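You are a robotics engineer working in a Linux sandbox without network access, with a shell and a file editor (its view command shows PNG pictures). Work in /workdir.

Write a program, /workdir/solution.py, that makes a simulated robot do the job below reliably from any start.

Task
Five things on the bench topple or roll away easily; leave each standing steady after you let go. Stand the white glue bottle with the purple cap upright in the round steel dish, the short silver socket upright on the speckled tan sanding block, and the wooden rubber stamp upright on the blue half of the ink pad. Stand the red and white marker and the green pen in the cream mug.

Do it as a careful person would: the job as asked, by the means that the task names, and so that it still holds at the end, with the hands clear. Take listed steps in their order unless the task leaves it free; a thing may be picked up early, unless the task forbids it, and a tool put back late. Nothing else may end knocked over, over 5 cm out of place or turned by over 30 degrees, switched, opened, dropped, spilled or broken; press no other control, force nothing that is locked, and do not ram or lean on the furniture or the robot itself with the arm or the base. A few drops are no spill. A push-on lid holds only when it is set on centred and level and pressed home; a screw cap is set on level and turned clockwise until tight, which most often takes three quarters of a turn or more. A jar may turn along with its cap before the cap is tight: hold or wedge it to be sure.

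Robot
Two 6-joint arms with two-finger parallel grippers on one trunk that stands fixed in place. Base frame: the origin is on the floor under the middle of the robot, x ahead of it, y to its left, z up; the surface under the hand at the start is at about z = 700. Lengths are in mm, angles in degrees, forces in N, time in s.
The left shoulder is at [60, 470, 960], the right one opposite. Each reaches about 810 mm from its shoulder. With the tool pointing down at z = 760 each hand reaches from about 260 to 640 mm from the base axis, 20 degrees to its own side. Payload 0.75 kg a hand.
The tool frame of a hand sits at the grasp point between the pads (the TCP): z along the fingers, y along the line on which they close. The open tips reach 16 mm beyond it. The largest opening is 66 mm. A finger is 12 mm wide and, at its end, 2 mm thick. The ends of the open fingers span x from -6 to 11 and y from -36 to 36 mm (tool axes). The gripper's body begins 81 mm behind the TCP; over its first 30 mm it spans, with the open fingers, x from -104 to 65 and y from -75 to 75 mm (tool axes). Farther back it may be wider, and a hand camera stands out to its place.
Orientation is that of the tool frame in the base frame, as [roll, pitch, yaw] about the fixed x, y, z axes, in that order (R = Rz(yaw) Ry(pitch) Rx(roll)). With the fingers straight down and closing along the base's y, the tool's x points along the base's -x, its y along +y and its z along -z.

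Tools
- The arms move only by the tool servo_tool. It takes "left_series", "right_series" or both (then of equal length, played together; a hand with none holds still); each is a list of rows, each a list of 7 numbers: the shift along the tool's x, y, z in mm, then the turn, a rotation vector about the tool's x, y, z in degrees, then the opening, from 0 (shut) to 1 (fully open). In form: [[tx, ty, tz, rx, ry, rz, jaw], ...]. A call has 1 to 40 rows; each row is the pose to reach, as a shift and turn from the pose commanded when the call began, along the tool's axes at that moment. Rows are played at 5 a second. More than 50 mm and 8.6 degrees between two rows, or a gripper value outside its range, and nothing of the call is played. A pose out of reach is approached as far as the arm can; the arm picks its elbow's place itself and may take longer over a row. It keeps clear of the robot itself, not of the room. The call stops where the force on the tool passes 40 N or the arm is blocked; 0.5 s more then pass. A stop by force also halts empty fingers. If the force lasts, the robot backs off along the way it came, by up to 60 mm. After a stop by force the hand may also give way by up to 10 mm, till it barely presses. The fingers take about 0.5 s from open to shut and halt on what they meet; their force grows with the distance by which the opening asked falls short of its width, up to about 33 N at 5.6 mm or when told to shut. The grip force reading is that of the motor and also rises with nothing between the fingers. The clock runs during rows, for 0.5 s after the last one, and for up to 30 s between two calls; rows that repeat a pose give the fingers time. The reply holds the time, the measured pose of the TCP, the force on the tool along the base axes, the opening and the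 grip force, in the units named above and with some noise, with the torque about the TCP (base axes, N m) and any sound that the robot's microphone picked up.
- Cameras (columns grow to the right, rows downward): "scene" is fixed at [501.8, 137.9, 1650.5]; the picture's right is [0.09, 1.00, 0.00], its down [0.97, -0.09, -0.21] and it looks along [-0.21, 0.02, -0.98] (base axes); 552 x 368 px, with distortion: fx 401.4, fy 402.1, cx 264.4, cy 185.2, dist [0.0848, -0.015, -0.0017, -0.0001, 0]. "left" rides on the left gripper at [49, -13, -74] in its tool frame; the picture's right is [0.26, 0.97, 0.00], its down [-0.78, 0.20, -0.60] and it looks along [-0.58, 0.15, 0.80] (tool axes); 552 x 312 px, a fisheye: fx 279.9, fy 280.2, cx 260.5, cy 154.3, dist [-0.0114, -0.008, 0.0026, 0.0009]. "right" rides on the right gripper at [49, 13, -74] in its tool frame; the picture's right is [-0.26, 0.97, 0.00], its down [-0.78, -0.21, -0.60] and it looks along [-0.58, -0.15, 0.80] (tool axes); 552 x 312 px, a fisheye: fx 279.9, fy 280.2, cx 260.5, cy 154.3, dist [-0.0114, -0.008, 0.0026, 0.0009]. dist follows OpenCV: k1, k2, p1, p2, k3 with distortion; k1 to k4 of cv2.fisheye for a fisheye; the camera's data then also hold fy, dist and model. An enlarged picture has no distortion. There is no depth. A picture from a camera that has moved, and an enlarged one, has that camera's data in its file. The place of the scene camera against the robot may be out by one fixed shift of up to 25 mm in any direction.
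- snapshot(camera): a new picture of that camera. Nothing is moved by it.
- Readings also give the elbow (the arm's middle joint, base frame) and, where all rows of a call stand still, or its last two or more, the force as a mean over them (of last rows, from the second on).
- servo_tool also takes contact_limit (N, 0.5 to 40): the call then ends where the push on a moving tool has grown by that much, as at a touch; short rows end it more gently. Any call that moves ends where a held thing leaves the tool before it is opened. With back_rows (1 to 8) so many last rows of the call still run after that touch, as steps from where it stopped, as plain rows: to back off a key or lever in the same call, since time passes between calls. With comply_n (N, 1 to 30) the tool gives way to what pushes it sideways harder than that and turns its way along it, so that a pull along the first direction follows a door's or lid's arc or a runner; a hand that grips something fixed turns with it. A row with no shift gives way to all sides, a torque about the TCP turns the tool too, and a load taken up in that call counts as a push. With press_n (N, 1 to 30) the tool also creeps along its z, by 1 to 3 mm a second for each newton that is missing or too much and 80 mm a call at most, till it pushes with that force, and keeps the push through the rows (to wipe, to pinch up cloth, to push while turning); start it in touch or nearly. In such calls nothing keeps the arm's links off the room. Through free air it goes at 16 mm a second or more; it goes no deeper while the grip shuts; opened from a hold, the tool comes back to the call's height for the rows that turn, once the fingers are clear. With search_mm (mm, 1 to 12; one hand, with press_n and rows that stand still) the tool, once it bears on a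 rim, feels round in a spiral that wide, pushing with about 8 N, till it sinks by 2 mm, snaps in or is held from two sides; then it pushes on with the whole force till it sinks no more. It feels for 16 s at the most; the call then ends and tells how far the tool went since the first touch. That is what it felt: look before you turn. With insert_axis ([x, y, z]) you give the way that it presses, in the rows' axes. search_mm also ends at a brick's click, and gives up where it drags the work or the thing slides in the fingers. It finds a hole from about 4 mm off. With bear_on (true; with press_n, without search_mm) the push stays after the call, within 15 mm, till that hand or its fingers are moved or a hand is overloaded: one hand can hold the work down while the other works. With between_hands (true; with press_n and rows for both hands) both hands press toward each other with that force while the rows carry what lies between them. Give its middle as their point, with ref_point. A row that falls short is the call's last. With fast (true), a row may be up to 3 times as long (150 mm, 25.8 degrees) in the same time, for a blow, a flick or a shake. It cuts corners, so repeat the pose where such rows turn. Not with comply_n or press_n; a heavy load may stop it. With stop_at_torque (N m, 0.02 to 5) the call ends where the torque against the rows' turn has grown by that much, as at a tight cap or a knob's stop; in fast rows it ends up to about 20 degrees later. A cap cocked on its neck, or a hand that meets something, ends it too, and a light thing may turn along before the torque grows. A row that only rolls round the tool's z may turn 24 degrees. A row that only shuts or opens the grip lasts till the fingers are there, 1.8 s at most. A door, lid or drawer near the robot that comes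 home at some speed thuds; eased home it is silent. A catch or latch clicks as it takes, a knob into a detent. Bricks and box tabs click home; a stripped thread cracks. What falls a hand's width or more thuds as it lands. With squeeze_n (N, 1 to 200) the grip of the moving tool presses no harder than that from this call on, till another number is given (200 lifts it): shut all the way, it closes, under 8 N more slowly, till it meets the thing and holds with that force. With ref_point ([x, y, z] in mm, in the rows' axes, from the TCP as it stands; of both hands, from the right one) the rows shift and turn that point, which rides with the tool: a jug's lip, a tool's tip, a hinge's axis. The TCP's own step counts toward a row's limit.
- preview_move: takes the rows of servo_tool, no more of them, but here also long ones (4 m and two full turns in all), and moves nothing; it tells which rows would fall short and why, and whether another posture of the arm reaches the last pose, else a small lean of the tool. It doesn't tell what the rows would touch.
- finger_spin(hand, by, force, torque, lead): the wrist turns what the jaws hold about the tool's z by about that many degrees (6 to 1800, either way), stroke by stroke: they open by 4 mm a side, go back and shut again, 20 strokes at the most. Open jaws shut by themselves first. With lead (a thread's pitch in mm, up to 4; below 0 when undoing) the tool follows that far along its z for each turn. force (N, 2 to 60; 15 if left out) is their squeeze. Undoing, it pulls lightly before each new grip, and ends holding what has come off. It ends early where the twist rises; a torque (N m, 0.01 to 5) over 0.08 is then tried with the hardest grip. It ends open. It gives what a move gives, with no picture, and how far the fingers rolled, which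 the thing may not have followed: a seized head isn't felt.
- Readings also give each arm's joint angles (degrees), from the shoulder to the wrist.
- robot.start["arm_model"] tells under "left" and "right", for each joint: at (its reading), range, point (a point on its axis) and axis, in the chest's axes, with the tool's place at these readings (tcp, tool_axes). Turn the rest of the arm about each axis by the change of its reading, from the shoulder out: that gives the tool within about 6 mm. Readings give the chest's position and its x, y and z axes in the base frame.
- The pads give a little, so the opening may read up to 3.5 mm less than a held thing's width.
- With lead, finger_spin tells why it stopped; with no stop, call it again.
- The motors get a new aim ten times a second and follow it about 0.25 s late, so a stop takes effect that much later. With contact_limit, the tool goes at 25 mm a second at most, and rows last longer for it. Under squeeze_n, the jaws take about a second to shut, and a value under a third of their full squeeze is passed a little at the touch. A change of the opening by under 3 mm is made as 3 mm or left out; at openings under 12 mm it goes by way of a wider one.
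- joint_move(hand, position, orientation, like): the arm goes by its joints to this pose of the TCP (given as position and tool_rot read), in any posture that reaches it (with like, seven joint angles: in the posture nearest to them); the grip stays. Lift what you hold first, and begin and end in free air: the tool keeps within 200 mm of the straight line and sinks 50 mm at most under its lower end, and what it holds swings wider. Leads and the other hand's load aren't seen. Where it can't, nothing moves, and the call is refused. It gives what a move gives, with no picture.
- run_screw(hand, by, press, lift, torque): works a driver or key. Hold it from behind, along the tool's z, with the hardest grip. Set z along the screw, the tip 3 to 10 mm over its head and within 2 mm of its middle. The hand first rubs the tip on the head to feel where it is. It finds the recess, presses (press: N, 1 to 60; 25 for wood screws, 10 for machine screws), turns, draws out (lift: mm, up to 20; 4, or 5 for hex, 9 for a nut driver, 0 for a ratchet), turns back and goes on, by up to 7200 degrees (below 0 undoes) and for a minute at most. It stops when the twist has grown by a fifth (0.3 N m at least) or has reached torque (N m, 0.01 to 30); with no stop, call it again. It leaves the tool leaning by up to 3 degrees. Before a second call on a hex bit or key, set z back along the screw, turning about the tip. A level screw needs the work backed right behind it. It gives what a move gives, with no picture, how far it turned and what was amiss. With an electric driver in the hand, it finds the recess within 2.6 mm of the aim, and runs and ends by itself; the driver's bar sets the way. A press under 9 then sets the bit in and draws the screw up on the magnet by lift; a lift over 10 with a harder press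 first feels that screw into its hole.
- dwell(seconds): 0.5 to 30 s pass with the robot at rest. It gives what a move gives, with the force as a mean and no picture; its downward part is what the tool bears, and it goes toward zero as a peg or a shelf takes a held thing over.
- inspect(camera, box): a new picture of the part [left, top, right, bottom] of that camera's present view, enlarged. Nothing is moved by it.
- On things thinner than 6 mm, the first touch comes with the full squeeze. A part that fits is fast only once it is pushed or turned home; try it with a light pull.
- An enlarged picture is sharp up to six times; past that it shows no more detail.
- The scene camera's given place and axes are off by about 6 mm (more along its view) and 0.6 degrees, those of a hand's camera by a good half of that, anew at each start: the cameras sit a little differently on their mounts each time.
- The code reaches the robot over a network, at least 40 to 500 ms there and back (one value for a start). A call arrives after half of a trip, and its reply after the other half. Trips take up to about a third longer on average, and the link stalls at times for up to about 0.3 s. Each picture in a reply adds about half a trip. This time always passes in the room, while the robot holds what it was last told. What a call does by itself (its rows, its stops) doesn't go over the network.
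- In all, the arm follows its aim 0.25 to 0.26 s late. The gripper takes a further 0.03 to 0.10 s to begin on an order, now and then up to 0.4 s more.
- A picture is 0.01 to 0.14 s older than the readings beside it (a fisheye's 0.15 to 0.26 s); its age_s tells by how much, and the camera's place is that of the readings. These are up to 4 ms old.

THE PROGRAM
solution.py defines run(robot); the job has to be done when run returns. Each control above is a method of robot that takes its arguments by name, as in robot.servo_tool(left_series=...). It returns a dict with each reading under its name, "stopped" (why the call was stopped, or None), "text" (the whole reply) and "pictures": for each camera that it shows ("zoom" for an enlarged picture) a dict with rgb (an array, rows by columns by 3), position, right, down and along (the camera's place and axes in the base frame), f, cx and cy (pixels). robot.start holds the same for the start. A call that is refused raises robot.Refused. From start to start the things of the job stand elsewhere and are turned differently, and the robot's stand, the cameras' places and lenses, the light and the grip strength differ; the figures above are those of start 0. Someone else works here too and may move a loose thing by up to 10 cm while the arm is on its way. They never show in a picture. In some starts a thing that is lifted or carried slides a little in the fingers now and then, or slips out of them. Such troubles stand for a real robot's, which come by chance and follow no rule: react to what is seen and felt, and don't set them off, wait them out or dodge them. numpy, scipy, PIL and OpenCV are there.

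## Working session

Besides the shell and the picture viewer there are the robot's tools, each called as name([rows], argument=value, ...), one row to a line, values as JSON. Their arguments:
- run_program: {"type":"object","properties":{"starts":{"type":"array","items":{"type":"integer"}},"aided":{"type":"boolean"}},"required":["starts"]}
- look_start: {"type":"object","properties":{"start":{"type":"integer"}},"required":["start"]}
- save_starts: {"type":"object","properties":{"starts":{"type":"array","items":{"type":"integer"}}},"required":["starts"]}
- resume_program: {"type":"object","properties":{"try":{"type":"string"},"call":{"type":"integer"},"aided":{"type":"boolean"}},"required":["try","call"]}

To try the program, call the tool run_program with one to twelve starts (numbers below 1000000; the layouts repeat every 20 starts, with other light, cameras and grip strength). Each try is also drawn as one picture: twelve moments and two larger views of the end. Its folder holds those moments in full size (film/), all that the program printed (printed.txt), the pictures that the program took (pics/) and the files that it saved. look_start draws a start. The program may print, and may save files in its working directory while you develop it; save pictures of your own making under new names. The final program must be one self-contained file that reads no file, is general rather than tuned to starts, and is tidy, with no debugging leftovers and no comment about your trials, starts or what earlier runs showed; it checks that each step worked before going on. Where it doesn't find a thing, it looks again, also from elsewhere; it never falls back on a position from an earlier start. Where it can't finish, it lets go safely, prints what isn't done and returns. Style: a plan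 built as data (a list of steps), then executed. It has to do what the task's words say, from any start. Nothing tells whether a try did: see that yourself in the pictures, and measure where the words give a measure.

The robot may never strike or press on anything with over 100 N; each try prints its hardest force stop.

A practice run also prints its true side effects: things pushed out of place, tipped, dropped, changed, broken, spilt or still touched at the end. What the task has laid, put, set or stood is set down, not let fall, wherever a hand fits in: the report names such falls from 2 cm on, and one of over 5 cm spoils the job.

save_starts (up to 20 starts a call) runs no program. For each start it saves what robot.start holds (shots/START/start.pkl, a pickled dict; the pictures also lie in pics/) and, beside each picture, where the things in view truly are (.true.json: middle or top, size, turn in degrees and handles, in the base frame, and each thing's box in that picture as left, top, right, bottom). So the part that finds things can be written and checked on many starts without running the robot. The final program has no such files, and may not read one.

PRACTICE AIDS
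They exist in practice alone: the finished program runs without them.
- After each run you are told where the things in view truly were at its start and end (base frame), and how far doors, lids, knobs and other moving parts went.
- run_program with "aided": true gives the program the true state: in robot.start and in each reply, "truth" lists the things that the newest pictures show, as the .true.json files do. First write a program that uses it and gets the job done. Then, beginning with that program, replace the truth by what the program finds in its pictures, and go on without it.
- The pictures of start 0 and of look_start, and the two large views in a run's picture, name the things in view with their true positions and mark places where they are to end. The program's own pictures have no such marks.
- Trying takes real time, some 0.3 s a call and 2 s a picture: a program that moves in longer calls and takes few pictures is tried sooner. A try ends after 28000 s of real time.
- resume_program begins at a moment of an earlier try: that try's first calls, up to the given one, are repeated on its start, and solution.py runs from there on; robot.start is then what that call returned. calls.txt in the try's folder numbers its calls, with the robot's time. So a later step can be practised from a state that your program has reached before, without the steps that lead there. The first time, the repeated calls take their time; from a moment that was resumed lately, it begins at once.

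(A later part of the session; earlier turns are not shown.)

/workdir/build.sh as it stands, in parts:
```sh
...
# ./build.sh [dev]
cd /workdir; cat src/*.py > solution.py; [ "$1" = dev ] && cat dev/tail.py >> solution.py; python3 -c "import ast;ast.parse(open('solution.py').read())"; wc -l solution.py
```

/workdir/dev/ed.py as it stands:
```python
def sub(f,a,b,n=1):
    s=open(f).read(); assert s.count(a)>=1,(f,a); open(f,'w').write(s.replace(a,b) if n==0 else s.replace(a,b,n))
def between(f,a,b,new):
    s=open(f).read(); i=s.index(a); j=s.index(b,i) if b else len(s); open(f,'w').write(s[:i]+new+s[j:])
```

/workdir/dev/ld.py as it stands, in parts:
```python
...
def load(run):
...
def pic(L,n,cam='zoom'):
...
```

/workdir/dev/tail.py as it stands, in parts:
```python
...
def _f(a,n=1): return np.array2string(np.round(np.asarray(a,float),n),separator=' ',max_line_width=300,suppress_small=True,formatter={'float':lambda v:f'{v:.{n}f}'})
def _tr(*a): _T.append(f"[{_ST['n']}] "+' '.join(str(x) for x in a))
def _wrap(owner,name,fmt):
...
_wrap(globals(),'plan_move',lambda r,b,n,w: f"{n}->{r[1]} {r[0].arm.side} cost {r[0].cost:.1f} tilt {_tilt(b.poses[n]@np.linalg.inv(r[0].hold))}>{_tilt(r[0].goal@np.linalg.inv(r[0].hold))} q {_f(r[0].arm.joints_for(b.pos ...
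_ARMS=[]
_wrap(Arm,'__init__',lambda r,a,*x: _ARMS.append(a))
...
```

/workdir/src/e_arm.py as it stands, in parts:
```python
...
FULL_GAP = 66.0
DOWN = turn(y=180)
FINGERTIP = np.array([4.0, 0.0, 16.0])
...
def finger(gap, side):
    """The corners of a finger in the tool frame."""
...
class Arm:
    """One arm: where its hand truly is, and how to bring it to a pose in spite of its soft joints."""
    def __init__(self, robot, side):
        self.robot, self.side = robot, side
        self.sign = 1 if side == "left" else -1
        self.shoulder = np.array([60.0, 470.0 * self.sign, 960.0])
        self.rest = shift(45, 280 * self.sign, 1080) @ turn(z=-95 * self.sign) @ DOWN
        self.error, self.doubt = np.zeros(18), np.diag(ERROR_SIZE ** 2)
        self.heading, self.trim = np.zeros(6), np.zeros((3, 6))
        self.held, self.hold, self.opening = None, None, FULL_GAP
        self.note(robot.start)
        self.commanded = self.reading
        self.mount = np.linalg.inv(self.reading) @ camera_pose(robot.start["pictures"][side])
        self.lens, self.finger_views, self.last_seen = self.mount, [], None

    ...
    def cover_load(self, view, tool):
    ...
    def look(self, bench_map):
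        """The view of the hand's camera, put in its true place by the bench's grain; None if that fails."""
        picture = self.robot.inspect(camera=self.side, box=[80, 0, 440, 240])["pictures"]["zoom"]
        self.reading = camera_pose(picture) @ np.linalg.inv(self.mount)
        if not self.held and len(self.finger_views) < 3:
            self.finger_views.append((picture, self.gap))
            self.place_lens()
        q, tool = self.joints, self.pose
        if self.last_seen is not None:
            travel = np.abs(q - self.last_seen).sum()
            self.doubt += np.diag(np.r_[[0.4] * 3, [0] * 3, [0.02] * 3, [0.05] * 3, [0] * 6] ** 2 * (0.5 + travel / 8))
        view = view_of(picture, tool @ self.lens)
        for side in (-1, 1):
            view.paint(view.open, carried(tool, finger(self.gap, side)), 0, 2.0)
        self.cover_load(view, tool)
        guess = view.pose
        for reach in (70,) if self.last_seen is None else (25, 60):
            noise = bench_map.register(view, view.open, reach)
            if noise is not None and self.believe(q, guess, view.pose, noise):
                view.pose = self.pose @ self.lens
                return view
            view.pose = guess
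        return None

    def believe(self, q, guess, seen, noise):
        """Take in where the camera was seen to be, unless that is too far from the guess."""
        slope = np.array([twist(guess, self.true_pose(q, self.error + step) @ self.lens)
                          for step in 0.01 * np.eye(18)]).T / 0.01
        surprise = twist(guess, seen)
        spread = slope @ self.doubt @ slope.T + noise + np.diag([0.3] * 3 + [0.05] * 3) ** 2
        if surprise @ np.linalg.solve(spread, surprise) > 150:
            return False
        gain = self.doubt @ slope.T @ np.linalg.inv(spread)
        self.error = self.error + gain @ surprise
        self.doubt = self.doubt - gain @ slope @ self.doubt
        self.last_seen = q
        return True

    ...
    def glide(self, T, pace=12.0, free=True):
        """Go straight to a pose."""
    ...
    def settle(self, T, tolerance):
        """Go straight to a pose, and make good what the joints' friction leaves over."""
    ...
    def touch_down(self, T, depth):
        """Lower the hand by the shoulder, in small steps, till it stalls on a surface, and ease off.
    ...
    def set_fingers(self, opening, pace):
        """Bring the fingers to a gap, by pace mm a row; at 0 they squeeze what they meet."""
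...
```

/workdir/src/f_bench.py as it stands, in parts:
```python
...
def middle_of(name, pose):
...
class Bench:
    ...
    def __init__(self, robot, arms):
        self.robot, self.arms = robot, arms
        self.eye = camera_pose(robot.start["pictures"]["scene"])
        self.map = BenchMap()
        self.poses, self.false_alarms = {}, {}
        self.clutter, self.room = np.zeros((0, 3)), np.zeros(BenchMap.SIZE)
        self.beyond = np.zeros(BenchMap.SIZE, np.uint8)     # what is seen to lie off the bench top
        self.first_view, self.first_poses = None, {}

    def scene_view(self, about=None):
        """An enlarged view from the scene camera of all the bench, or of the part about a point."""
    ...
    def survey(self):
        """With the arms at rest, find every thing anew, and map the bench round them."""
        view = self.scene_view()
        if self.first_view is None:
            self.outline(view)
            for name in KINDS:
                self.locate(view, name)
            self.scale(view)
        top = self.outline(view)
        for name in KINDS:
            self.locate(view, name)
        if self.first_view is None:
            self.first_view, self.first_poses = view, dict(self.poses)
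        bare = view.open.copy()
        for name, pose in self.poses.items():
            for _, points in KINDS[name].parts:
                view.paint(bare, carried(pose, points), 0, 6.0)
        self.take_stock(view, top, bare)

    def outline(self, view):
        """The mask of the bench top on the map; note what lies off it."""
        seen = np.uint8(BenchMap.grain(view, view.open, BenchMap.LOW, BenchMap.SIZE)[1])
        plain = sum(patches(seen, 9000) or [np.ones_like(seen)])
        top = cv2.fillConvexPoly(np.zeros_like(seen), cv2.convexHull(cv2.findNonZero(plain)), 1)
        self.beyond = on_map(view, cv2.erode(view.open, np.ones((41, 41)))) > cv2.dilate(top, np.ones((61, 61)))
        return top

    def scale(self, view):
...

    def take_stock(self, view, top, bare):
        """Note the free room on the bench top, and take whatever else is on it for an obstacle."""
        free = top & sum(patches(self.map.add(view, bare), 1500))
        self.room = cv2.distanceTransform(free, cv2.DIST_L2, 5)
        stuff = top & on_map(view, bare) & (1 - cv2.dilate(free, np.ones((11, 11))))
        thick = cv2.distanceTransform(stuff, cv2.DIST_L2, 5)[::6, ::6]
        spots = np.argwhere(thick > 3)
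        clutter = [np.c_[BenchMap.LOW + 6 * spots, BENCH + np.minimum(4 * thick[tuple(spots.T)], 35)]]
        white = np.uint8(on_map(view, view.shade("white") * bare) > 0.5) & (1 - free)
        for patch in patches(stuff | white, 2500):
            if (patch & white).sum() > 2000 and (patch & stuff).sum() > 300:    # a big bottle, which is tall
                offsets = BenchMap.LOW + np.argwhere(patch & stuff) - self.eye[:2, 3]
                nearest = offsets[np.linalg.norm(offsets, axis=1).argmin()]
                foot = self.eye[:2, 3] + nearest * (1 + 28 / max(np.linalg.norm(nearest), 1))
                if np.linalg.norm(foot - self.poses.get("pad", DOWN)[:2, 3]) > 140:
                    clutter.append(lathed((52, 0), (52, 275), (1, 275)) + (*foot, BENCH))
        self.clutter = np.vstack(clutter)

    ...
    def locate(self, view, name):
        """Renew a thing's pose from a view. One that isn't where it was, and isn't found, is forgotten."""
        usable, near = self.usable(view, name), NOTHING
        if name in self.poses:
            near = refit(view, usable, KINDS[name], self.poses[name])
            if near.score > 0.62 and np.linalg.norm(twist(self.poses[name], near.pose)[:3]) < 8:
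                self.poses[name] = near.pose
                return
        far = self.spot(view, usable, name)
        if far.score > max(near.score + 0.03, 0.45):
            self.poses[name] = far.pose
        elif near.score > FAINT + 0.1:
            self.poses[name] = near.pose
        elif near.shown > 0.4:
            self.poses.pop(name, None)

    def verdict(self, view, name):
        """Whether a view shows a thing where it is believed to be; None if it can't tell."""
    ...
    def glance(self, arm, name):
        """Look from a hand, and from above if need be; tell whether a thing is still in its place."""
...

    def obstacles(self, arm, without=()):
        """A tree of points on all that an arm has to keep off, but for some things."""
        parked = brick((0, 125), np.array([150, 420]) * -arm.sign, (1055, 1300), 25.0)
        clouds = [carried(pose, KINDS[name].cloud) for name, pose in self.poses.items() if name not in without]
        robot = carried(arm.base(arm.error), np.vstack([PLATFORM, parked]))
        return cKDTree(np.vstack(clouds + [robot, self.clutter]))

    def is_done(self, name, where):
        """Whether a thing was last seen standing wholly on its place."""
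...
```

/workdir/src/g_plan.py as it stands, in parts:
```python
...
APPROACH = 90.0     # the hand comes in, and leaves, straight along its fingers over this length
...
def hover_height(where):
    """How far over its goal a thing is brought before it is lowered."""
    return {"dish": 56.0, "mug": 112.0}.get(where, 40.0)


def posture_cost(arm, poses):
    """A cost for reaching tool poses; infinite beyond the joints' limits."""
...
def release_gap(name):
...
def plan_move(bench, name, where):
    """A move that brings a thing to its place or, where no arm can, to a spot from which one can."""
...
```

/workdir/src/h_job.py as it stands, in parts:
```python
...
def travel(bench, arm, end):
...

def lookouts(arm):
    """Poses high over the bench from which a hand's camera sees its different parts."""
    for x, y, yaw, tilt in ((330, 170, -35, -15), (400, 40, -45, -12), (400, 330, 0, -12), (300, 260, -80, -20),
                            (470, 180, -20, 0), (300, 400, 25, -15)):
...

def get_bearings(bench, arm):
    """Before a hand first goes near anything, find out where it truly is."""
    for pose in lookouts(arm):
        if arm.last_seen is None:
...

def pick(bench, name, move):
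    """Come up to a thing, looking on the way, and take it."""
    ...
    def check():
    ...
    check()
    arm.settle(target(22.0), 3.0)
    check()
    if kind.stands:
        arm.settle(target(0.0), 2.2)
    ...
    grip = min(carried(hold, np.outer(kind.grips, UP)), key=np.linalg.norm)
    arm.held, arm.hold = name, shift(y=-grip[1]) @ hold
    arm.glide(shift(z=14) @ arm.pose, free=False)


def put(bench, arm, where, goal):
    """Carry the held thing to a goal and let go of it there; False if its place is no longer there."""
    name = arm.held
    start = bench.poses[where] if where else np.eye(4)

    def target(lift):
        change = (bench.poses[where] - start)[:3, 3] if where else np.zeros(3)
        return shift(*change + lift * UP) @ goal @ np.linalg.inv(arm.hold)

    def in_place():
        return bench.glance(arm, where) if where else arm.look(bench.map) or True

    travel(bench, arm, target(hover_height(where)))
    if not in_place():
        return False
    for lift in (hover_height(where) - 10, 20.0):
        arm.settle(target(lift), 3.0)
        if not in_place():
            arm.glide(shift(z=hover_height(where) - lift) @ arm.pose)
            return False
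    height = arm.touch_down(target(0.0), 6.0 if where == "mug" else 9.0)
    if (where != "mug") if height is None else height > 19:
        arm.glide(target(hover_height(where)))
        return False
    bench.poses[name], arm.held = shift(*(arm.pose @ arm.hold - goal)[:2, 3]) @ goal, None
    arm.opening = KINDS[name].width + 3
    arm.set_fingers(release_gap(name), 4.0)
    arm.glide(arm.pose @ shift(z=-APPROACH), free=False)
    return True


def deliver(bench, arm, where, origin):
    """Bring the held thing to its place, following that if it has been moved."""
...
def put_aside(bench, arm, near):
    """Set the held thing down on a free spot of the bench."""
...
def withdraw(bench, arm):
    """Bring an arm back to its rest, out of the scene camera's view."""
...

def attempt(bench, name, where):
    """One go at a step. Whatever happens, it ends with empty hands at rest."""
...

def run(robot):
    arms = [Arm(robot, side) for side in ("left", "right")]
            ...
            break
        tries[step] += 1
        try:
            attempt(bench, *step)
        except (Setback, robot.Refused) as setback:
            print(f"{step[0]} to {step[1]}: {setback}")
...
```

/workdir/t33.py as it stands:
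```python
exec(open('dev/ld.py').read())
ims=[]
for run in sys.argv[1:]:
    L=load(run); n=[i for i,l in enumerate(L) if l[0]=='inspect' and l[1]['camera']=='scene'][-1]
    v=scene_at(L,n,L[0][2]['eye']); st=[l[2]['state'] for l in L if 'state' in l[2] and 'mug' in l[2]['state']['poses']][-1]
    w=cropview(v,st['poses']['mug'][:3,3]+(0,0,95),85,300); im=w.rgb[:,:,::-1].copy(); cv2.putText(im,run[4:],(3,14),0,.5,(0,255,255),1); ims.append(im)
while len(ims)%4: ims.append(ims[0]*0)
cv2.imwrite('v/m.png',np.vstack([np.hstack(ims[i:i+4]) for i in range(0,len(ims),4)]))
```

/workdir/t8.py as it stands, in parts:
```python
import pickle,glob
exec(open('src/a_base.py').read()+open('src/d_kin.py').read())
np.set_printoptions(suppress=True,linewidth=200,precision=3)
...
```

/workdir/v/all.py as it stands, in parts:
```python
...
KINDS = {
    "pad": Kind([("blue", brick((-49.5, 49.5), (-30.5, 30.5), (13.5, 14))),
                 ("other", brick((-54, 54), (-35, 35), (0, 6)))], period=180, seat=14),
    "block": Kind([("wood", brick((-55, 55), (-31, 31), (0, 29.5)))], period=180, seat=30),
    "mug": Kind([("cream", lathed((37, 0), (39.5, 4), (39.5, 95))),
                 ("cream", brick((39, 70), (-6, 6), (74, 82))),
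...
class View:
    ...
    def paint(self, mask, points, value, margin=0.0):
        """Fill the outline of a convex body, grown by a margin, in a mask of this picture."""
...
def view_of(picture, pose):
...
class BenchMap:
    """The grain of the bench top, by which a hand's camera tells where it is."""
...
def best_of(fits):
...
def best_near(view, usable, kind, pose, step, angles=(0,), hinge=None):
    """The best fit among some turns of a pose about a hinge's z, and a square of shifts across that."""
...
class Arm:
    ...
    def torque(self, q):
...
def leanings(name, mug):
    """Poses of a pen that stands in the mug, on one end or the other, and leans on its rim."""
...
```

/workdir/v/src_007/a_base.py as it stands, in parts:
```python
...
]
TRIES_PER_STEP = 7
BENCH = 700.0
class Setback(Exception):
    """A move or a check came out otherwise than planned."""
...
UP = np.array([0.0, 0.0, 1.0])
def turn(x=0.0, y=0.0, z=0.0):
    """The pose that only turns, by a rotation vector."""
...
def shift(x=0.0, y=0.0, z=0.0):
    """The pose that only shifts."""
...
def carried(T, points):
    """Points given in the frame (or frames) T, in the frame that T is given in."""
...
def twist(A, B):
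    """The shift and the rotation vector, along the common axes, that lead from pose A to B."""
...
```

View /workdir/v/m.png

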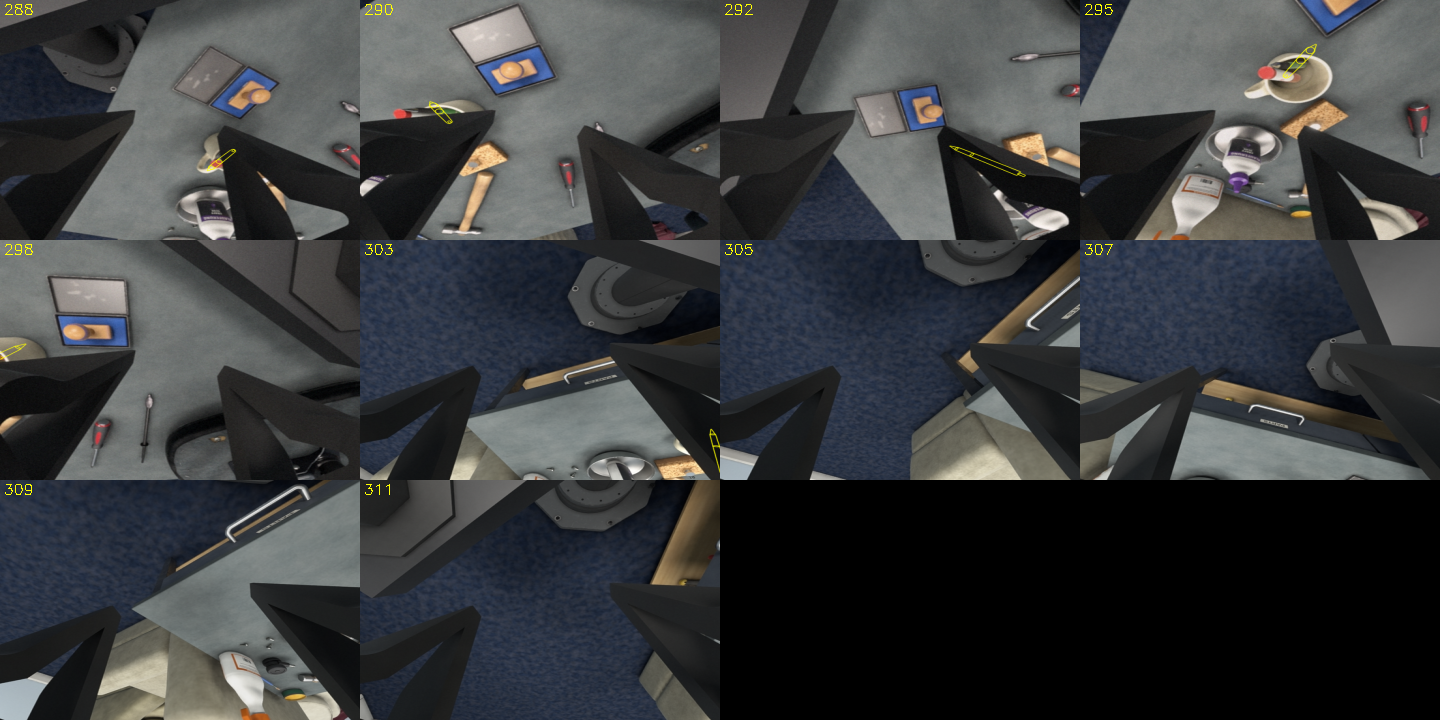

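```bash
cd /workdir && python3 - <<'E'
exec(open('dev/ed.py').read())
F='src/f_bench.py'; A='src/e_arm.py'; J='src/h_job.py'
sub(F,'''        elif near.shown > 0.4:
''','''        elif near.shown > 0.4 and not self.is_done(name, "mug"):    # seen end on, a pen shows next to nothing
''')
sub(F,'''    def obstacles(self''','''    def review(self, point, but):
        """Look from above at the other things about a point; tell whether they are still in their places."""
        view = self.scene_view(point)
        before = {name: middle_of(name, pose) for name, pose in self.poses.items()
                  if name != but and not self.is_done(name, "mug") and self.verdict(view, name) is False}
        for name in before:
            self.locate(view, name)
        return all(name in self.poses and np.linalg.norm(middle_of(name, self.poses[name]) - middle) < 12
                   for name, middle in before.items())

    def obstacles(self''')
sub(A,'''        self.cover_load(view, tool)
        guess = view.pose
''','''        if self.held and not KINDS[self.held].rings:
            self.watch_load(view, tool)
        self.cover_load(view, tool)
        guess = view.pose
''')
sub(A,'''    def believe(''','''    def watch_load(self, view, tool):
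        """Follow the held thing if it has slid or swung between the fingers."""
        kind, pose = KINDS[self.held], tool @ self.hold
        hinge = tool @ shift(*FINGERTIP - 5 * UP) @ turn(x=90)
        fit = best_near(view, view.open, kind, pose, 0.8, hinge=hinge)
        slid = best_of(best_near(view, view.open, kind, shift(z=-drop) @ pose, 0.6, hinge=hinge)
                       for drop in range(4, 24, 3))
        if slid.score > fit.score + 0.06:
            fit, self.hold = slid, np.linalg.inv(tool) @ slid.pose
        if self.may_swing:
            swung = best_near(view, view.open, kind, fit.pose, 2.0, range(-84, 85, 6), hinge)
            if swung.score > max(fit.score + 0.18, 0.55):
                self.hold = np.linalg.inv(tool) @ swung.pose

    def believe(''')
sub(A,"self.held, self.hold, self.opening = None, None, FULL_GAP","self.held, self.hold, self.may_swing, self.opening = None, None, False, FULL_GAP")
between(J,'def lookouts(','def pick(','''def look_at(bench, arm, point):
    """A view of the bench about a point, from high over it and past the fingers; None if none can be had."""
    poses = np.array([shift(*point, BENCH) @ turn(z=yaw) @ turn(y=-tilt) @ DOWN @ shift(56, -15 * arm.sign, -275)
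                      for yaw in range(0, 360, 30) for tilt in (-15, 0, 15, 30)])
    costs = posture_cost(arm, poses) + 5 * (1 + poses[:, 2, 2])
    for pose in poses[np.argsort(costs)[:min(np.isfinite(costs).sum(), 5)]]:
        try:
            travel(bench, arm, pose)
        except Setback:
            continue
        view = arm.look(bench.map)
        if view:
            return view
    return None


def seek(bench, name, where):
    """Look from the hands for a thing or its place, if the scene camera doesn't show them."""
    def missing():
        return [each for each in (where, name) if each not in bench.poses]

    points = list(BenchMap.LOW + np.argwhere(bench.top[140:500:150, 150::200]) * (150, 200) + (140, 150))
    first = bench.poses.get(where, shift(400, 0))[:2, 3]
    points = sorted(points + [first], key=lambda point: np.linalg.norm(point - first))
    for arm in sorted(bench.arms, key=lambda arm: -arm.sign * first[1]):
        for point in points:
            view = missing() and arm.sign * point[1] >= 0 and look_at(bench, arm, point)
            for each in missing() if view else ():
                bench.locate(view, each)
        withdraw(bench, arm)
    if missing():
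        raise Setback(f"can't find the {' or the '.join(missing())}")


''')
sub(J,'''    get_bearings(bench, arm)
    arm.set_fingers(move.opening, 30.0)
''','''    if arm.last_seen is None and not look_at(bench, arm, (min(first[0, 3], 420), first[1, 3])):
        raise Setback("the hand's camera can't make out the bench")
    arm.set_fingers(move.opening, 30.0)
''')
sub(J,'''    arm.settle(target(22.0), 3.0)
    check()
''','''    if not bench.review(arm.pose[:3, 3], but=name):
        raise Setback("something else isn't where it was")
    arm.settle(target(22.0), 3.0)
    check()
''')
sub(J,'''    arm.held, arm.hold = name, shift(y=-grip[1]) @ hold
    arm.glide(shift(z=14) @ arm.pose, free=False)
''','''    arm.held, arm.hold, arm.may_swing = name, shift(y=-grip[1]) @ hold, first[2, 2] < 0.9


def lift(bench, arm):
    """Raise the held thing a little; tell whether it still sits in the fingers as it did."""
    before = arm.hold
    arm.glide(shift(z=14) @ arm.pose, free=False)
    arm.look(bench.map)
    bench.review(arm.pose[:3, 3], but=arm.held)
    return np.linalg.norm(middle_of(arm.held, arm.hold) - middle_of(arm.held, before)) < 7


def let_go(bench, arm, goal):
    """Open the fingers from a thing that has come down at about its goal, and draw back."""
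    name = arm.held
    bench.poses[name], arm.held = shift(*(arm.pose @ arm.hold - goal)[:2, 3]) @ goal, None
    arm.opening = KINDS[name].width + 3
    arm.set_fingers(release_gap(name), 4.0)
    arm.glide(arm.pose @ shift(z=-APPROACH), free=False)
''')
between(J,'def put(','def deliver(','''def put(bench, arm, where, goal):
    """Carry the held thing to a goal and let go of it there; False if that has to be planned anew."""
    start, hold = bench.poses[where] if where else np.eye(4), arm.hold

    def target(lift):
        change = (bench.poses[where] - start)[:3, 3] if where else np.zeros(3)
        return shift(*change + lift * UP) @ goal @ np.linalg.inv(arm.hold)

    def as_planned():
        in_place = bench.glance(arm, where) if where else arm.look(bench.map) or True
        return in_place and np.linalg.norm(twist(hold, arm.hold)[3:]) < 10

    hover = hover_height(where)
    travel(bench, arm, target(hover))
    if not (as_planned() and bench.review(arm.pose[:3, 3], but=where)):
        return False
    for lift in sorted({hover - 10, 26.0}, reverse=True):
        arm.settle(target(lift), 3.0)
        if not as_planned():
            arm.glide(shift(z=hover - lift) @ arm.pose)
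            return False
    height = arm.touch_down(target(0.0), 5.0 if where == "mug" else 9.0)
    if (where != "mug") if height is None else height > 23:
        arm.glide(target(hover))
        return False
    let_go(bench, arm, goal)
    return True


''')
between(J,'def attempt(','def run(','''def attempt(bench, name, where, fussy):
    """One go at a step. Whatever happens, it ends with empty hands at rest."""
    if name not in bench.poses or where not in bench.poses:
        seek(bench, name, where)
        if bench.is_done(name, where):
            return
    move, where = plan_move(bench, name, where)
    arm, origin = move.arm, bench.poses[name]
    try:
        pick(bench, name, move)
        if not lift(bench, arm) and fussy and origin[2, 2] > 0.9:
            arm.touch_down(origin @ np.linalg.inv(arm.hold), 9.0)
            let_go(bench, arm, origin)
            raise Setback(f"the {name} slid in the fingers, and was set down again")
        if where:
            deliver(bench, arm, where, origin @ np.linalg.inv(arm.hold))
        else:
            put(bench, arm, None, move.goal)
    finally:
        if arm.held:
            put_aside(bench, arm, middle_of(name, origin)[:2])
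        withdraw(bench, arm)
    if where == "mug":
        del bench.poses[name]   # it falls against the rim, and counts only once it is seen there


''')
sub(J,'''        tries[step] += 1
        try:
            attempt(bench, *step)
''','''        tries[step] += 1 if all(name in bench.poses for name in step) else 3
        try:
            attempt(bench, *step, fussy=tries[step] < 4)
''')
sub('src/a_base.py','TRIES_PER_STEP = 7','TRIES_PER_STEP = 9')
sub('src/g_plan.py','{"dish": 56.0, "mug": 112.0}.get(where, 40.0)','{"dish": 60.0, "mug": 112.0}.get(where, 36.0)')
sub(F,"        self.beyond = np.zeros(BenchMap.SIZE, np.uint8)     # what is seen to lie off the bench top\n","        self.top = self.beyond = None   # masks on the map: the bench top, and what is seen to lie off it\n")
sub(F,'''        top = self.outline(view)
''','''        self.outline(view)
''')
sub(F,"self.take_stock(view, top, bare)","self.take_stock(view, bare)")
sub(F,'''        """The mask of the bench top on the map; note what lies off it."""''','''        """Note how far the bench top reaches."""''')
sub(F,'''        top = cv2.fillConvexPoly(''','''        self.top = cv2.fillConvexPoly(''')
sub(F,'''cv2.dilate(top, np.ones((61, 61)))
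        return top
''','''cv2.dilate(self.top, np.ones((61, 61)))
''')
sub(F,"def take_stock(self, view, top, bare):","def take_stock(self, view, bare):")
sub(F,"free = top & sum","free = self.top & sum"); sub(F,"stuff = top & on_map","stuff = self.top & on_map")
T='dev/tail.py'
sub(T,"_ARMS=[]","""_wl=Arm.watch_load
def _watch(a,v,t):
    h=a.hold; _wl(a,v,t)
    if h is not a.hold: _tr('HOLD',a.held,_f(middle_of(a.held,t@a.hold)-middle_of(a.held,t@h)),_f(twist(h,a.hold)[3:]))
Arm.watch_load=_watch
_wrap(Bench,'review',lambda r,b,p,but: None if r else 'MOVED')
_ARMS=[]""")
E
cat > t38.py <<'E'
exec(open('dev/ld.py').read())
for run in sys.argv[1:]:
    L=load(run)
    class R: start=L[0][2]
    a=Arm(R,'left'); o_=[]
    for n,(c,k,o) in enumerate(L):
        st=o.get('state')
        if not st or not st['held'] or st['held']=='socket': continue
        m=a.held=st['held']; a.hold=st['hold']; a.may_swing=not KINDS[m].stands
        tool=st['pose']; v=view_of(pic(L,n),tool@st['lens'])
        for side in (-1,1): v.paint(v.open,carried(tool,finger(st['gap'],side)),0,2.0)
        a.watch_load(v,tool)
        if a.hold is not st['hold']: o_.append(f"{n} {m[:3]} {(middle_of(m,tool@a.hold)-middle_of(m,tool@st['hold'])).round()} r{twist(st['hold'],a.hold)[4]:.0f}")
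    print(run,' | '.join(o_))
E
python3 t38.py 006_start0 007_start1 007_start2 007_start3 007_start4 008_start5 008_start6 008_start7 008_start8
```

```text
006_start0 
007_start1 
007_start2 
007_start3 
007_start4 
008_start5 
008_start6 28 bot [ -0.  -0. -13.] r-0 | 30 bot [  1.   1. -14.] r-0 | 32 bot [ -0.  -0. -13.] r-0
008_start7 
008_start8 
```

```bash
cd /workdir && python3 - <<'E'
exec(open('dev/ed.py').read())
J='src/h_job.py'
sub(J,'''    points = list(BenchMap.LOW + np.argwhere(bench.top[140:500:150, 150::200]) * (150, 200) + (140, 150))
    first = bench.poses.get(where, shift(400, 0))[:2, 3]
    points = sorted(points + [first], key=lambda point: np.linalg.norm(point - first))
''','''    first = bench.poses.get(where, shift(400, 0))[:2, 3]
    known = cKDTree([first] + [pose[:2, 3] for pose in bench.poses.values()])
    points = BenchMap.LOW + np.argwhere(bench.top[140:500:150, 150::200]) * (150, 200) + (140, 150)
    points = sorted([first, *points[known.query(points)[0] < 220]], key=lambda point: np.linalg.norm(point - first))
''')
sub(J,'''            put_aside(bench, arm, middle_of(name, origin)[:2])
        withdraw''','''            put_aside(bench, arm, middle_of(name, origin)[:2])
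        bench.poses.setdefault(name, origin)
        withdraw''')
E
./build.sh dev
```

```text
1669 solution.py
```

run_program(starts=[9,10,11,12,13,14], aided=true)

```text
start 9: the program ran to its end; ended at 586 s after 279 calls; force stops 0; side effects: none; picture: runs/009_start9/film.png
truly, at the start (base frame, mm): glue bottle middle [340.0, -284.0, 787.0], turned -76.0 degrees; screw dish top [550.0, -240.0, 714.0], turned -90.0 degrees; 19 mm socket middle [445.0, -289.0, 714.0], turned 74.0 degrees; sanding block middle [600.0, -100.0, 715.0], turned -90.0 degrees; rubber stamp middle [543.0, 113.0, 739.0], turned 55.0 degrees; ink pad top [397.0, 209.0, 714.0], turned -157.0 degrees; marker pen middle [305.0, -129.0, 709.0], turned 157.0 degrees; mug middle [495.0, -71.0, 747.0], turned 102.0 degrees; pen middle [270.0, 54.0, 705.0], turned -99.0 degrees; ink pad middle [411.0, 176.0, 708.0], turned -157.0 degrees; spray bottle trigger middle [544.0, -466.0, 925.0], turned to -0.0 degrees (shut 0.0, open 20.0); steel parts dish middle [550.0, -240.0, 721.0], turned -90.0 degrees; spare plate screw middle [543.0, -342.0, 704.0], turned -70.0 degrees; spray bottle middle [580.0, -460.0, 835.0], turned 10.0 degrees; spare plate screw middle [528.0, -404.0, 704.0], turned 170.0 degrees; spare plate screw middle [574.0, -358.0, 704.0], turned 40.0 degrees
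truly, at the end (base frame, mm): glue bottle middle [550.0, -236.0, 801.0], turned -84.0 degrees; screw dish top [550.0, -240.0, 714.0], turned -90.0 degrees; 19 mm socket middle [607.0, -116.0, 744.0], turned 119.0 degrees; sanding block middle [600.0, -100.0, 715.0], turned -90.0 degrees; rubber stamp middle [397.0, 210.0, 753.0], turned 23.0 degrees; ink pad top [397.0, 209.0, 714.0], turned -157.0 degrees; marker pen middle [512.0, -96.0, 772.0], turned 153.0 degrees; mug middle [495.0, -71.0, 747.0], turned 102.0 degrees; pen middle [515.0, -79.0, 768.0], turned 145.0 degrees
truly, parts that move: spray bottle trigger turns from 0 (shut) to 20 (open) degrees: -0 at the start, -0 to -0 on the way, -0 at the end; parts drawer slides from 0 (shut) to 330 (open) mm: 0 at the start, 0 to 0 on the way, 0 at the end; spare castor wheel turns from 0 (shut) to 360 (open) degrees: -0 at the start, -0 to -0 on the way, -0 at the end; tool drawer slides from 0 (shut) to 330 (open) mm: 0 at the start, 0 to 0 on the way, 0 at the end
done: all five things stand in their places
calls 279 time 582.8 real 843

start 10: the program ran to its end; ended at 675 s after 314 calls; force stops 0; side effects: none; picture: runs/009_start10/film.png
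truly, at the start (base frame, mm): glue bottle middle [276.0, -343.0, 787.0], turned 144.0 degrees; screw dish top [500.0, -290.0, 714.0], turned -90.0 degrees; 19 mm socket middle [339.0, -185.0, 714.0], turned 96.0 degrees; sanding block middle [550.0, -150.0, 715.0], turned -90.0 degrees; rubber stamp middle [502.0, 37.0, 739.0], turned -143.0 degrees; ink pad top [357.0, 113.0, 714.0], turned 90.0 degrees; marker pen middle [244.0, -184.0, 709.0], turned -34.0 degrees; mug middle [418.0, -82.0, 747.0], turned -163.0 degrees; pen middle [258.0, -101.0, 705.0], turned -13.0 degrees; ink pad middle [321.0, 113.0, 708.0], turned 90.0 degrees; spray bottle trigger middle [494.0, -516.0, 925.0], turned to -0.0 degrees (shut 0.0, open 20.0); steel parts dish middle [500.0, -290.0, 721.0], turned -90.0 degrees
truly, at the end (base frame, mm): glue bottle middle [506.0, -287.0, 801.0], turned 135.0 degrees; screw dish top [500.0, -290.0, 714.0], turned -90.0 degrees; 19 mm socket middle [546.0, -152.0, 744.0], turned -30.0 degrees; sanding block middle [551.0, -150.0, 715.0], turned -90.0 degrees; rubber stamp middle [356.0, 111.0, 753.0], turned -92.0 degrees; ink pad top [357.0, 113.0, 714.0], turned 90.0 degrees; marker pen middle [448.0, -74.0, 771.0], turned 3.0 degrees; mug middle [418.0, -82.0, 747.0], turned -163.0 degrees; pen middle [440.0, -62.0, 774.0], turned -27.0 degrees
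truly, parts that move: spray bottle trigger turns from 0 (shut) to 20 (open) degrees: -0 at the start, -0 to -0 on the way, -0 at the end; parts drawer slides from 0 (shut) to 330 (open) mm: 0 at the start, 0 to 0 on the way, 0 at the end; spare castor wheel turns from 0 (shut) to 360 (open) degrees: -0 at the start, -0 to -0 on the way, -0 at the end; tool drawer slides from 0 (shut) to 330 (open) mm: 0 at the start, 0 to 0 on the way, 0 at the end
socket to block: the socket isn't where it was
marker to mug: the marker slipped out of the fingers
done: all five things stand in their places
calls 314 time 671.6 real 979

start 11: the program ran to its end; ended at 577 s after 289 calls; force stops 0; side effects: none; picture: runs/009_start11/film.png
truly, at the start (base frame, mm): glue bottle middle [334.0, -290.0, 787.0], turned 85.0 degrees; screw dish top [500.0, -290.0, 714.0], turned -90.0 degrees; 19 mm socket middle [373.0, -199.0, 714.0], turned 62.0 degrees; sanding block middle [550.0, -150.0, 715.0], turned -90.0 degrees; rubber stamp middle [562.0, -21.0, 739.0], turned -155.0 degrees; ink pad top [398.0, 138.0, 714.0], turned -58.0 degrees; marker pen middle [277.0, -253.0, 709.0], turned -86.0 degrees; mug middle [395.0, -47.0, 747.0], turned -27.0 degrees; pen middle [265.0, -11.0, 705.0], turned -80.0 degrees; spray bottle trigger middle [494.0, -516.0, 925.0], turned to -0.0 degrees (shut 0.0, open 20.0); spray bottle middle [530.0, -510.0, 835.0], turned 10.0 degrees; steel parts dish middle [500.0, -290.0, 721.0], turned -90.0 degrees; spare plate screw middle [493.0, -392.0, 704.0], turned -70.0 degrees; spare plate screw middle [478.0, -454.0, 704.0], turned 170.0 degrees; ink pad middle [429.0, 157.0, 708.0], turned -58.0 degrees; spare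 plate screw middle [524.0, -408.0, 704.0], turned 40.0 degrees
truly, at the end (base frame, mm): glue bottle middle [503.0, -288.0, 801.0], turned 73.0 degrees; screw dish top [500.0, -290.0, 714.0], turned -90.0 degrees; 19 mm socket middle [551.0, -150.0, 744.0], turned 150.0 degrees; sanding block middle [550.0, -150.0, 715.0], turned -90.0 degrees; rubber stamp middle [397.0, 137.0, 753.0], turned -60.0 degrees; ink pad top [398.0, 138.0, 714.0], turned -58.0 degrees; marker pen middle [394.0, -39.0, 772.0], turned 1.0 degrees; mug middle [395.0, -47.0, 747.0], turned -27.0 degrees; pen middle [397.0, -55.0, 773.0], turned 6.0 degrees
truly, parts that move: spray bottle trigger turns from 0 (shut) to 20 (open) degrees: -0 at the start, -0 to -0 on the way, -0 at the end; parts drawer slides from 0 (shut) to 330 (open) mm: 0 at the start, 0 to 0 on the way, 0 at the end; spare castor wheel turns from 0 (shut) to 360 (open) degrees: -0 at the start, -0 to -0 on the way, -0 at the end; tool drawer slides from 0 (shut) to 330 (open) mm: 0 at the start, 0 to 0 on the way, 0 at the end; lever keeper screw turns from 0 (shut) to 1080 (open) degrees: 0 at the start, 0 to 0 on the way, 0 at the end; worn castor wheel turns from 0 (shut) to 360 (open) degrees: -0 at the start, -0 to -0 on the way, -0 at the end
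socket to block: the socket isn't where it was
done: all five things stand in their places
calls 289 time 575.7 real 861

start 12: the program ran to its end; ended at 555 s after 270 calls; force stops 0; side effects: none; picture: runs/009_start12/film.png
truly, at the start (base frame, mm): glue bottle middle [317.0, -282.0, 787.0], turned 119.0 degrees; screw dish top [550.0, -240.0, 714.0], turned -90.0 degrees; 19 mm socket middle [434.0, -250.0, 714.0], turned -68.0 degrees; sanding block middle [600.0, -100.0, 715.0], turned -90.0 degrees; rubber stamp middle [510.0, 46.0, 739.0], turned -140.0 degrees; ink pad top [488.0, 201.0, 714.0], turned 125.0 degrees; marker pen middle [389.0, -171.0, 709.0], turned 164.0 degrees; mug middle [424.0, -59.0, 747.0], turned 20.0 degrees; pen middle [287.0, -49.0, 705.0], turned -89.0 degrees; spray bottle trigger middle [544.0, -466.0, 925.0], turned to -0.0 degrees (shut 0.0, open 20.0); ink pad middle [458.0, 180.0, 708.0], turned 125.0 degrees; steel parts dish middle [550.0, -240.0, 721.0], turned -90.0 degrees; spray bottle middle [580.0, -460.0, 835.0], turned 10.0 degrees; spare plate screw middle [544.0, -342.0, 704.0], turned -70.0 degrees; spare plate screw middle [528.0, -404.0, 704.0], turned 170.0 degrees; spare plate screw middle [574.0, -358.0, 704.0], turned 40.0 degrees
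truly, at the end (base frame, mm): glue bottle middle [553.0, -240.0, 801.0], turned 122.0 degrees; screw dish top [550.0, -240.0, 714.0], turned -90.0 degrees; 19 mm socket middle [595.0, -105.0, 744.0], turned -31.0 degrees; sanding block middle [601.0, -99.0, 715.0], turned -90.0 degrees; rubber stamp middle [489.0, 199.0, 753.0], turned -52.0 degrees; ink pad top [488.0, 201.0, 714.0], turned 125.0 degrees; marker pen middle [409.0, -50.0, 771.0], turned 96.0 degrees; mug middle [424.0, -59.0, 747.0], turned 20.0 degrees; pen middle [394.0, -58.0, 767.0], turned 98.0 degrees
truly, parts that move: spray bottle trigger turns from 0 (shut) to 20 (open) degrees: -0 at the start, -0 to -0 on the way, -0 at the end; parts drawer slides from 0 (shut) to 330 (open) mm: 0 at the start, 0 to 0 on the way, 0 at the end; spare castor wheel turns from 0 (shut) to 360 (open) degrees: -0 at the start, -0 to -0 on the way, -0 at the end; tool drawer slides from 0 (shut) to 330 (open) mm: 0 at the start, 0 to 0 on the way, 0 at the end
done: all five things stand in their places
calls 270 time 552.6 real 801

start 13: the program ran to its end; ended at 653 s after 280 calls; force stops 0; side effects: none; picture: runs/009_start13/film.png
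truly, at the start (base frame, mm): glue bottle middle [378.0, -66.0, 787.0], turned -37.0 degrees; screw dish top [512.0, 5.0, 714.0], turned 1.0 degrees; 19 mm socket middle [486.0, 183.0, 714.0], turned -97.0 degrees; sanding block middle [600.0, 150.0, 715.0], turned -90.0 degrees; rubber stamp middle [575.0, 336.0, 739.0], turned 4.0 degrees; ink pad top [400.0, 388.0, 714.0], turned -74.0 degrees; marker pen middle [375.0, 51.0, 709.0], turned 90.0 degrees; mug middle [418.0, 210.0, 747.0], turned -88.0 degrees; pen middle [264.0, 281.0, 705.0], turned -86.0 degrees; spray bottle trigger middle [544.0, -216.0, 925.0], turned to -0.0 degrees (shut 0.0, open 20.0); steel parts dish middle [512.0, 5.0, 721.0], turned 1.0 degrees; spray bottle middle [580.0, -210.0, 835.0], turned 10.0 degrees; spare plate screw middle [544.0, -92.0, 704.0], turned -70.0 degrees; spare plate screw middle [528.0, -154.0, 704.0], turned 170.0 degrees; spare plate screw middle [574.0, -108.0, 704.0], turned 40.0 degrees; ink pad middle [435.0, 398.0, 708.0], turned -74.0 degrees
truly, at the end (base frame, mm): glue bottle middle [512.0, 2.0, 801.0], turned -19.0 degrees; screw dish top [512.0, 5.0, 714.0], turned 1.0 degrees; 19 mm socket middle [598.0, 164.0, 744.0], turned 51.0 degrees; sanding block middle [600.0, 150.0, 715.0], turned -90.0 degrees; rubber stamp middle [399.0, 389.0, 753.0], turned -74.0 degrees; ink pad top [400.0, 388.0, 714.0], turned -74.0 degrees; marker pen middle [403.0, 221.0, 771.0], turned -130.0 degrees; mug middle [418.0, 210.0, 747.0], turned -88.0 degrees; pen middle [420.0, 213.0, 766.0], turned 44.0 degrees
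truly, parts that move: spray bottle trigger turns from 0 (shut) to 20 (open) degrees: -0 at the start, -0 to -0 on the way, -0 at the end; spare castor wheel turns from 0 (shut) to 360 (open) degrees: -0 at the start, -0 to -0 on the way, -0 at the end; parts drawer slides from 0 (shut) to 330 (open) mm: 0 at the start, 0 to 0 on the way, 0 at the end; tool drawer slides from 0 (shut) to 330 (open) mm: 0 at the start, 0 to 0 on the way, 0 at the end; raised staple slides from 0 (shut) to 4 (open) mm: 0 at the start, 0 to 0 on the way, 0 at the end
done: all five things stand in their places
calls 280 time 648.4 real 891

start 14: the program ran to its end; ended at 554 s after 287 calls; force stops 0; side effects: none; picture: runs/009_start14/film.png
truly, at the start (base frame, mm): glue bottle middle [270.0, -348.0, 787.0], turned 36.0 degrees; screw dish top [500.0, -240.0, 714.0], turned -90.0 degrees; 19 mm socket middle [384.0, -301.0, 714.0], turned -73.0 degrees; sanding block middle [550.0, -100.0, 715.0], turned -90.0 degrees; rubber stamp middle [503.0, 70.0, 739.0], turned 99.0 degrees; ink pad top [375.0, 228.0, 714.0], turned -164.0 degrees; marker pen middle [325.0, -92.0, 709.0], turned 83.0 degrees; mug middle [419.0, -82.0, 747.0], turned 65.0 degrees; pen middle [247.0, 2.0, 705.0], turned 121.0 degrees; spray bottle trigger middle [494.0, -466.0, 925.0], turned to -0.0 degrees (shut 0.0, open 20.0); steel parts dish middle [500.0, -240.0, 721.0], turned -90.0 degrees; spray bottle middle [530.0, -460.0, 835.0], turned 10.0 degrees; spare plate screw middle [494.0, -342.0, 704.0], turned -70.0 degrees; ink pad middle [385.0, 193.0, 708.0], turned -164.0 degrees; spare plate screw middle [524.0, -358.0, 704.0], turned 40.0 degrees; spare plate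 screw middle [478.0, -404.0, 704.0], turned 170.0 degrees
truly, at the end (base frame, mm): glue bottle middle [505.0, -239.0, 801.0], turned 38.0 degrees; screw dish top [500.0, -240.0, 714.0], turned -90.0 degrees; 19 mm socket middle [549.0, -100.0, 744.0], turned -30.0 degrees; sanding block middle [550.0, -100.0, 715.0], turned -90.0 degrees; rubber stamp middle [376.0, 229.0, 753.0], turned -167.0 degrees; ink pad top [375.0, 228.0, 714.0], turned -164.0 degrees; marker pen middle [417.0, -107.0, 769.0], turned -63.0 degrees; mug middle [419.0, -82.0, 747.0], turned 65.0 degrees; pen middle [406.0, -121.0, 773.0], turned 130.0 degrees
truly, parts that move: spray bottle trigger turns from 0 (shut) to 20 (open) degrees: -0 at the start, -0 to -0 on the way, -0 at the end; parts drawer slides from 0 (shut) to 330 (open) mm: 0 at the start, 0 to 0 on the way, 0 at the end; spare castor wheel turns from 0 (shut) to 360 (open) degrees: -0 at the start, -0 to -0 on the way, -0 at the end; tool drawer slides from 0 (shut) to 330 (open) mm: 0 at the start, 0 to 0 on the way, 0 at the end
socket to block: the socket isn't where it was
done: all five things stand in their places
calls 287 time 552.6 real 843
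```

```bash
cd /workdir; cat > ev.sh <<'E'
#!/bin/sh
# ev.sh runprefix : events per run
for d in runs/$1*; do echo "== $d"; grep -h "TRUTH\|touch_down\|EXC\|STOPPED\|FAILED\|HOLD\|MOVED" $d/trace.txt | grep -v "TRUTH.* tilt [567][0-9]$" | awk '!($2=="touch_down" && $3+0<2.5 && $3+0>-7 && $3!="None" && $3!="EXC")' | sed 's/ after.*//' | cut -c1-${2:-100} | tr '\n' ';' | cut -c1-1500; echo; done
E
chmod +x ev.sh; ./ev.sh 009; python3 t31.py '009*'; python3 t34.py 009_start9 009_start10 009_start11 009_start12 009_start13 009_start14 | awk '{k=$1 $3; if(k!=p)print; p=k}'
```

```text
== runs/009_start10
[66] TRUTH marker pen [244 -184 709] -> [284 -249 709] tilt 0;[180] look FAILED;[192] STOPPED stopped in row 6 (right hand): the held thing left the tool; the commanded pose is now;[192] follow EXC Setback('the marker slipped out of the fingers');[213] look FAILED;[244] touch_down None;[276] HOLD pen [1.6 -0.8 -14.0] [0.0 -0.0 -0.0];[301] touch_down None;

== runs/009_start11
[61] TRUTH 19 mm socket [373 -199 714] -> [372 -298 714] tilt 0;[138] look FAILED;[218] touch_down None;[252] HOLD pen [0.2 -1.2 -9.1] [-0.0 -0.0 -0.0];

== runs/009_start12
[199] touch_down None;[224] look FAILED;[234] HOLD pen [0.0 -1.3 -7.3] [-0.0 0.0 0.0];

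== runs/009_start13
[202] touch_down None;[228] look FAILED;[245] review MOVED;

== runs/009_start14
[63] TRUTH 19 mm socket [384 -301 714] -> [386 -232 714] tilt 0;[87] look FAILED;[184] look FAILED;[215] touch_down None;

== runs/009_start9
[48] TRUTH glue bottle [549 -237 806] -> [550 -236 801] tilt 0;

('block', 'hand') 12 True 12 minscore 0.78 None 0 False: []
('block', 'scene') 88 True 51 minscore 0.82 None 35 False: [(0.11, 0.25, 7, 'start12:184'), (0.1, 0.22, 15, 'start13:69')]
('bottle', 'hand') 24 True 24 minscore 0.68 None 0 False: []
('bottle', 'scene') 75 True 24 minscore 0.8 None 50 False: [(0.1, 0.43, 21, 'start13:245')]
('dish', 'hand') 18 True 18 minscore 0 None 0 False: []
('dish', 'scene') 88 True 54 minscore 0.79 None 34 False: []
('marker', 'hand') 25 True 25 minscore 0.76 None 0 False: []
('marker', 'scene') 58 True 14 minscore 0.76 None 44 False: []
('mug', 'hand') 37 True 25 minscore 0 None 11 False: [(0.26, 0.25, 16, 'start13:243')]
('mug', 'scene') 12 True 10 minscore 0.78 None 2 False: []
('pad', 'hand') 12 True 12 minscore 0 None 0 False: []
('pad', 'scene') 88 True 10 minscore 0.88 None 76 False: [(0.17, 0.16, 15, 'start11:128'), (0.03, 0.11, 13, 'start12:241')]
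('pen', 'hand') 22 True 22 minscore 0.59 None 0 False: []
('pen', 'scene') 77 True 18 minscore 0.62 None 59 False: []
('socket', 'hand') 30 True 24 minscore 0.53 None 2 False: [(0.1, 1.0, 0, 'start10:64'), (0.1, 1.0, 0, 'start10:87'), (0.07, 1.0, 8, 'start11:62'), (0.1, 1.0, 10, 'start14:64')]
('socket', 'scene') 82 True 36 minscore 0.57 None 45 False: [(0.1, 1.0, 8, 'start14:65')]
('stamp', 'hand') 24 True 24 minscore 0.82 None 0 False: []
('stamp', 'scene') 76 True 7 minscore 0.6 None 69 False: []
009_start9 235 pen d [-1. -2.  1.] tool [-3. -1.  1.] tilt 0 5 gap 10.4
009_start10 98 socket d [-3. -3. -1.] tool [ 4. -1. -1.] tilt 1 4 gap 22.0
009_start10 276 pen d [-2.  2. 14.] tool [ -6.  -4. -13.] tilt 0 0 gap 8.0
009_start11 32 bottle d [-3. -1. -1.] tool [ 3. -1.  1.] tilt 0 0 gap 28.8
009_start11 252 pen d [ 1.  4. 10.] tool [-10.  -1.  -4.] tilt 0 1 gap 8.4
009_start12 234 pen d [-2.  5.  7.] tool [-8.  1. -3.] tilt 0 1 gap 8.3
009_start13 26 bottle d [3. 2. 0.] tool [-1.  4. -0.] tilt 0 1 gap 28.8
009_start13 129 stamp d [-5. -1.  2.] tool [ 5. -1. -2.] tilt 0 1 gap 28.6
009_start13 179 marker d [ 4. -2.  0.] tool [-2.  4.  0.] tilt 0 0 gap 18.8
009_start13 238 pen d [-2. -8. -0.] tool [-7. -2.  4.] tilt 0 1 gap 10.9
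```

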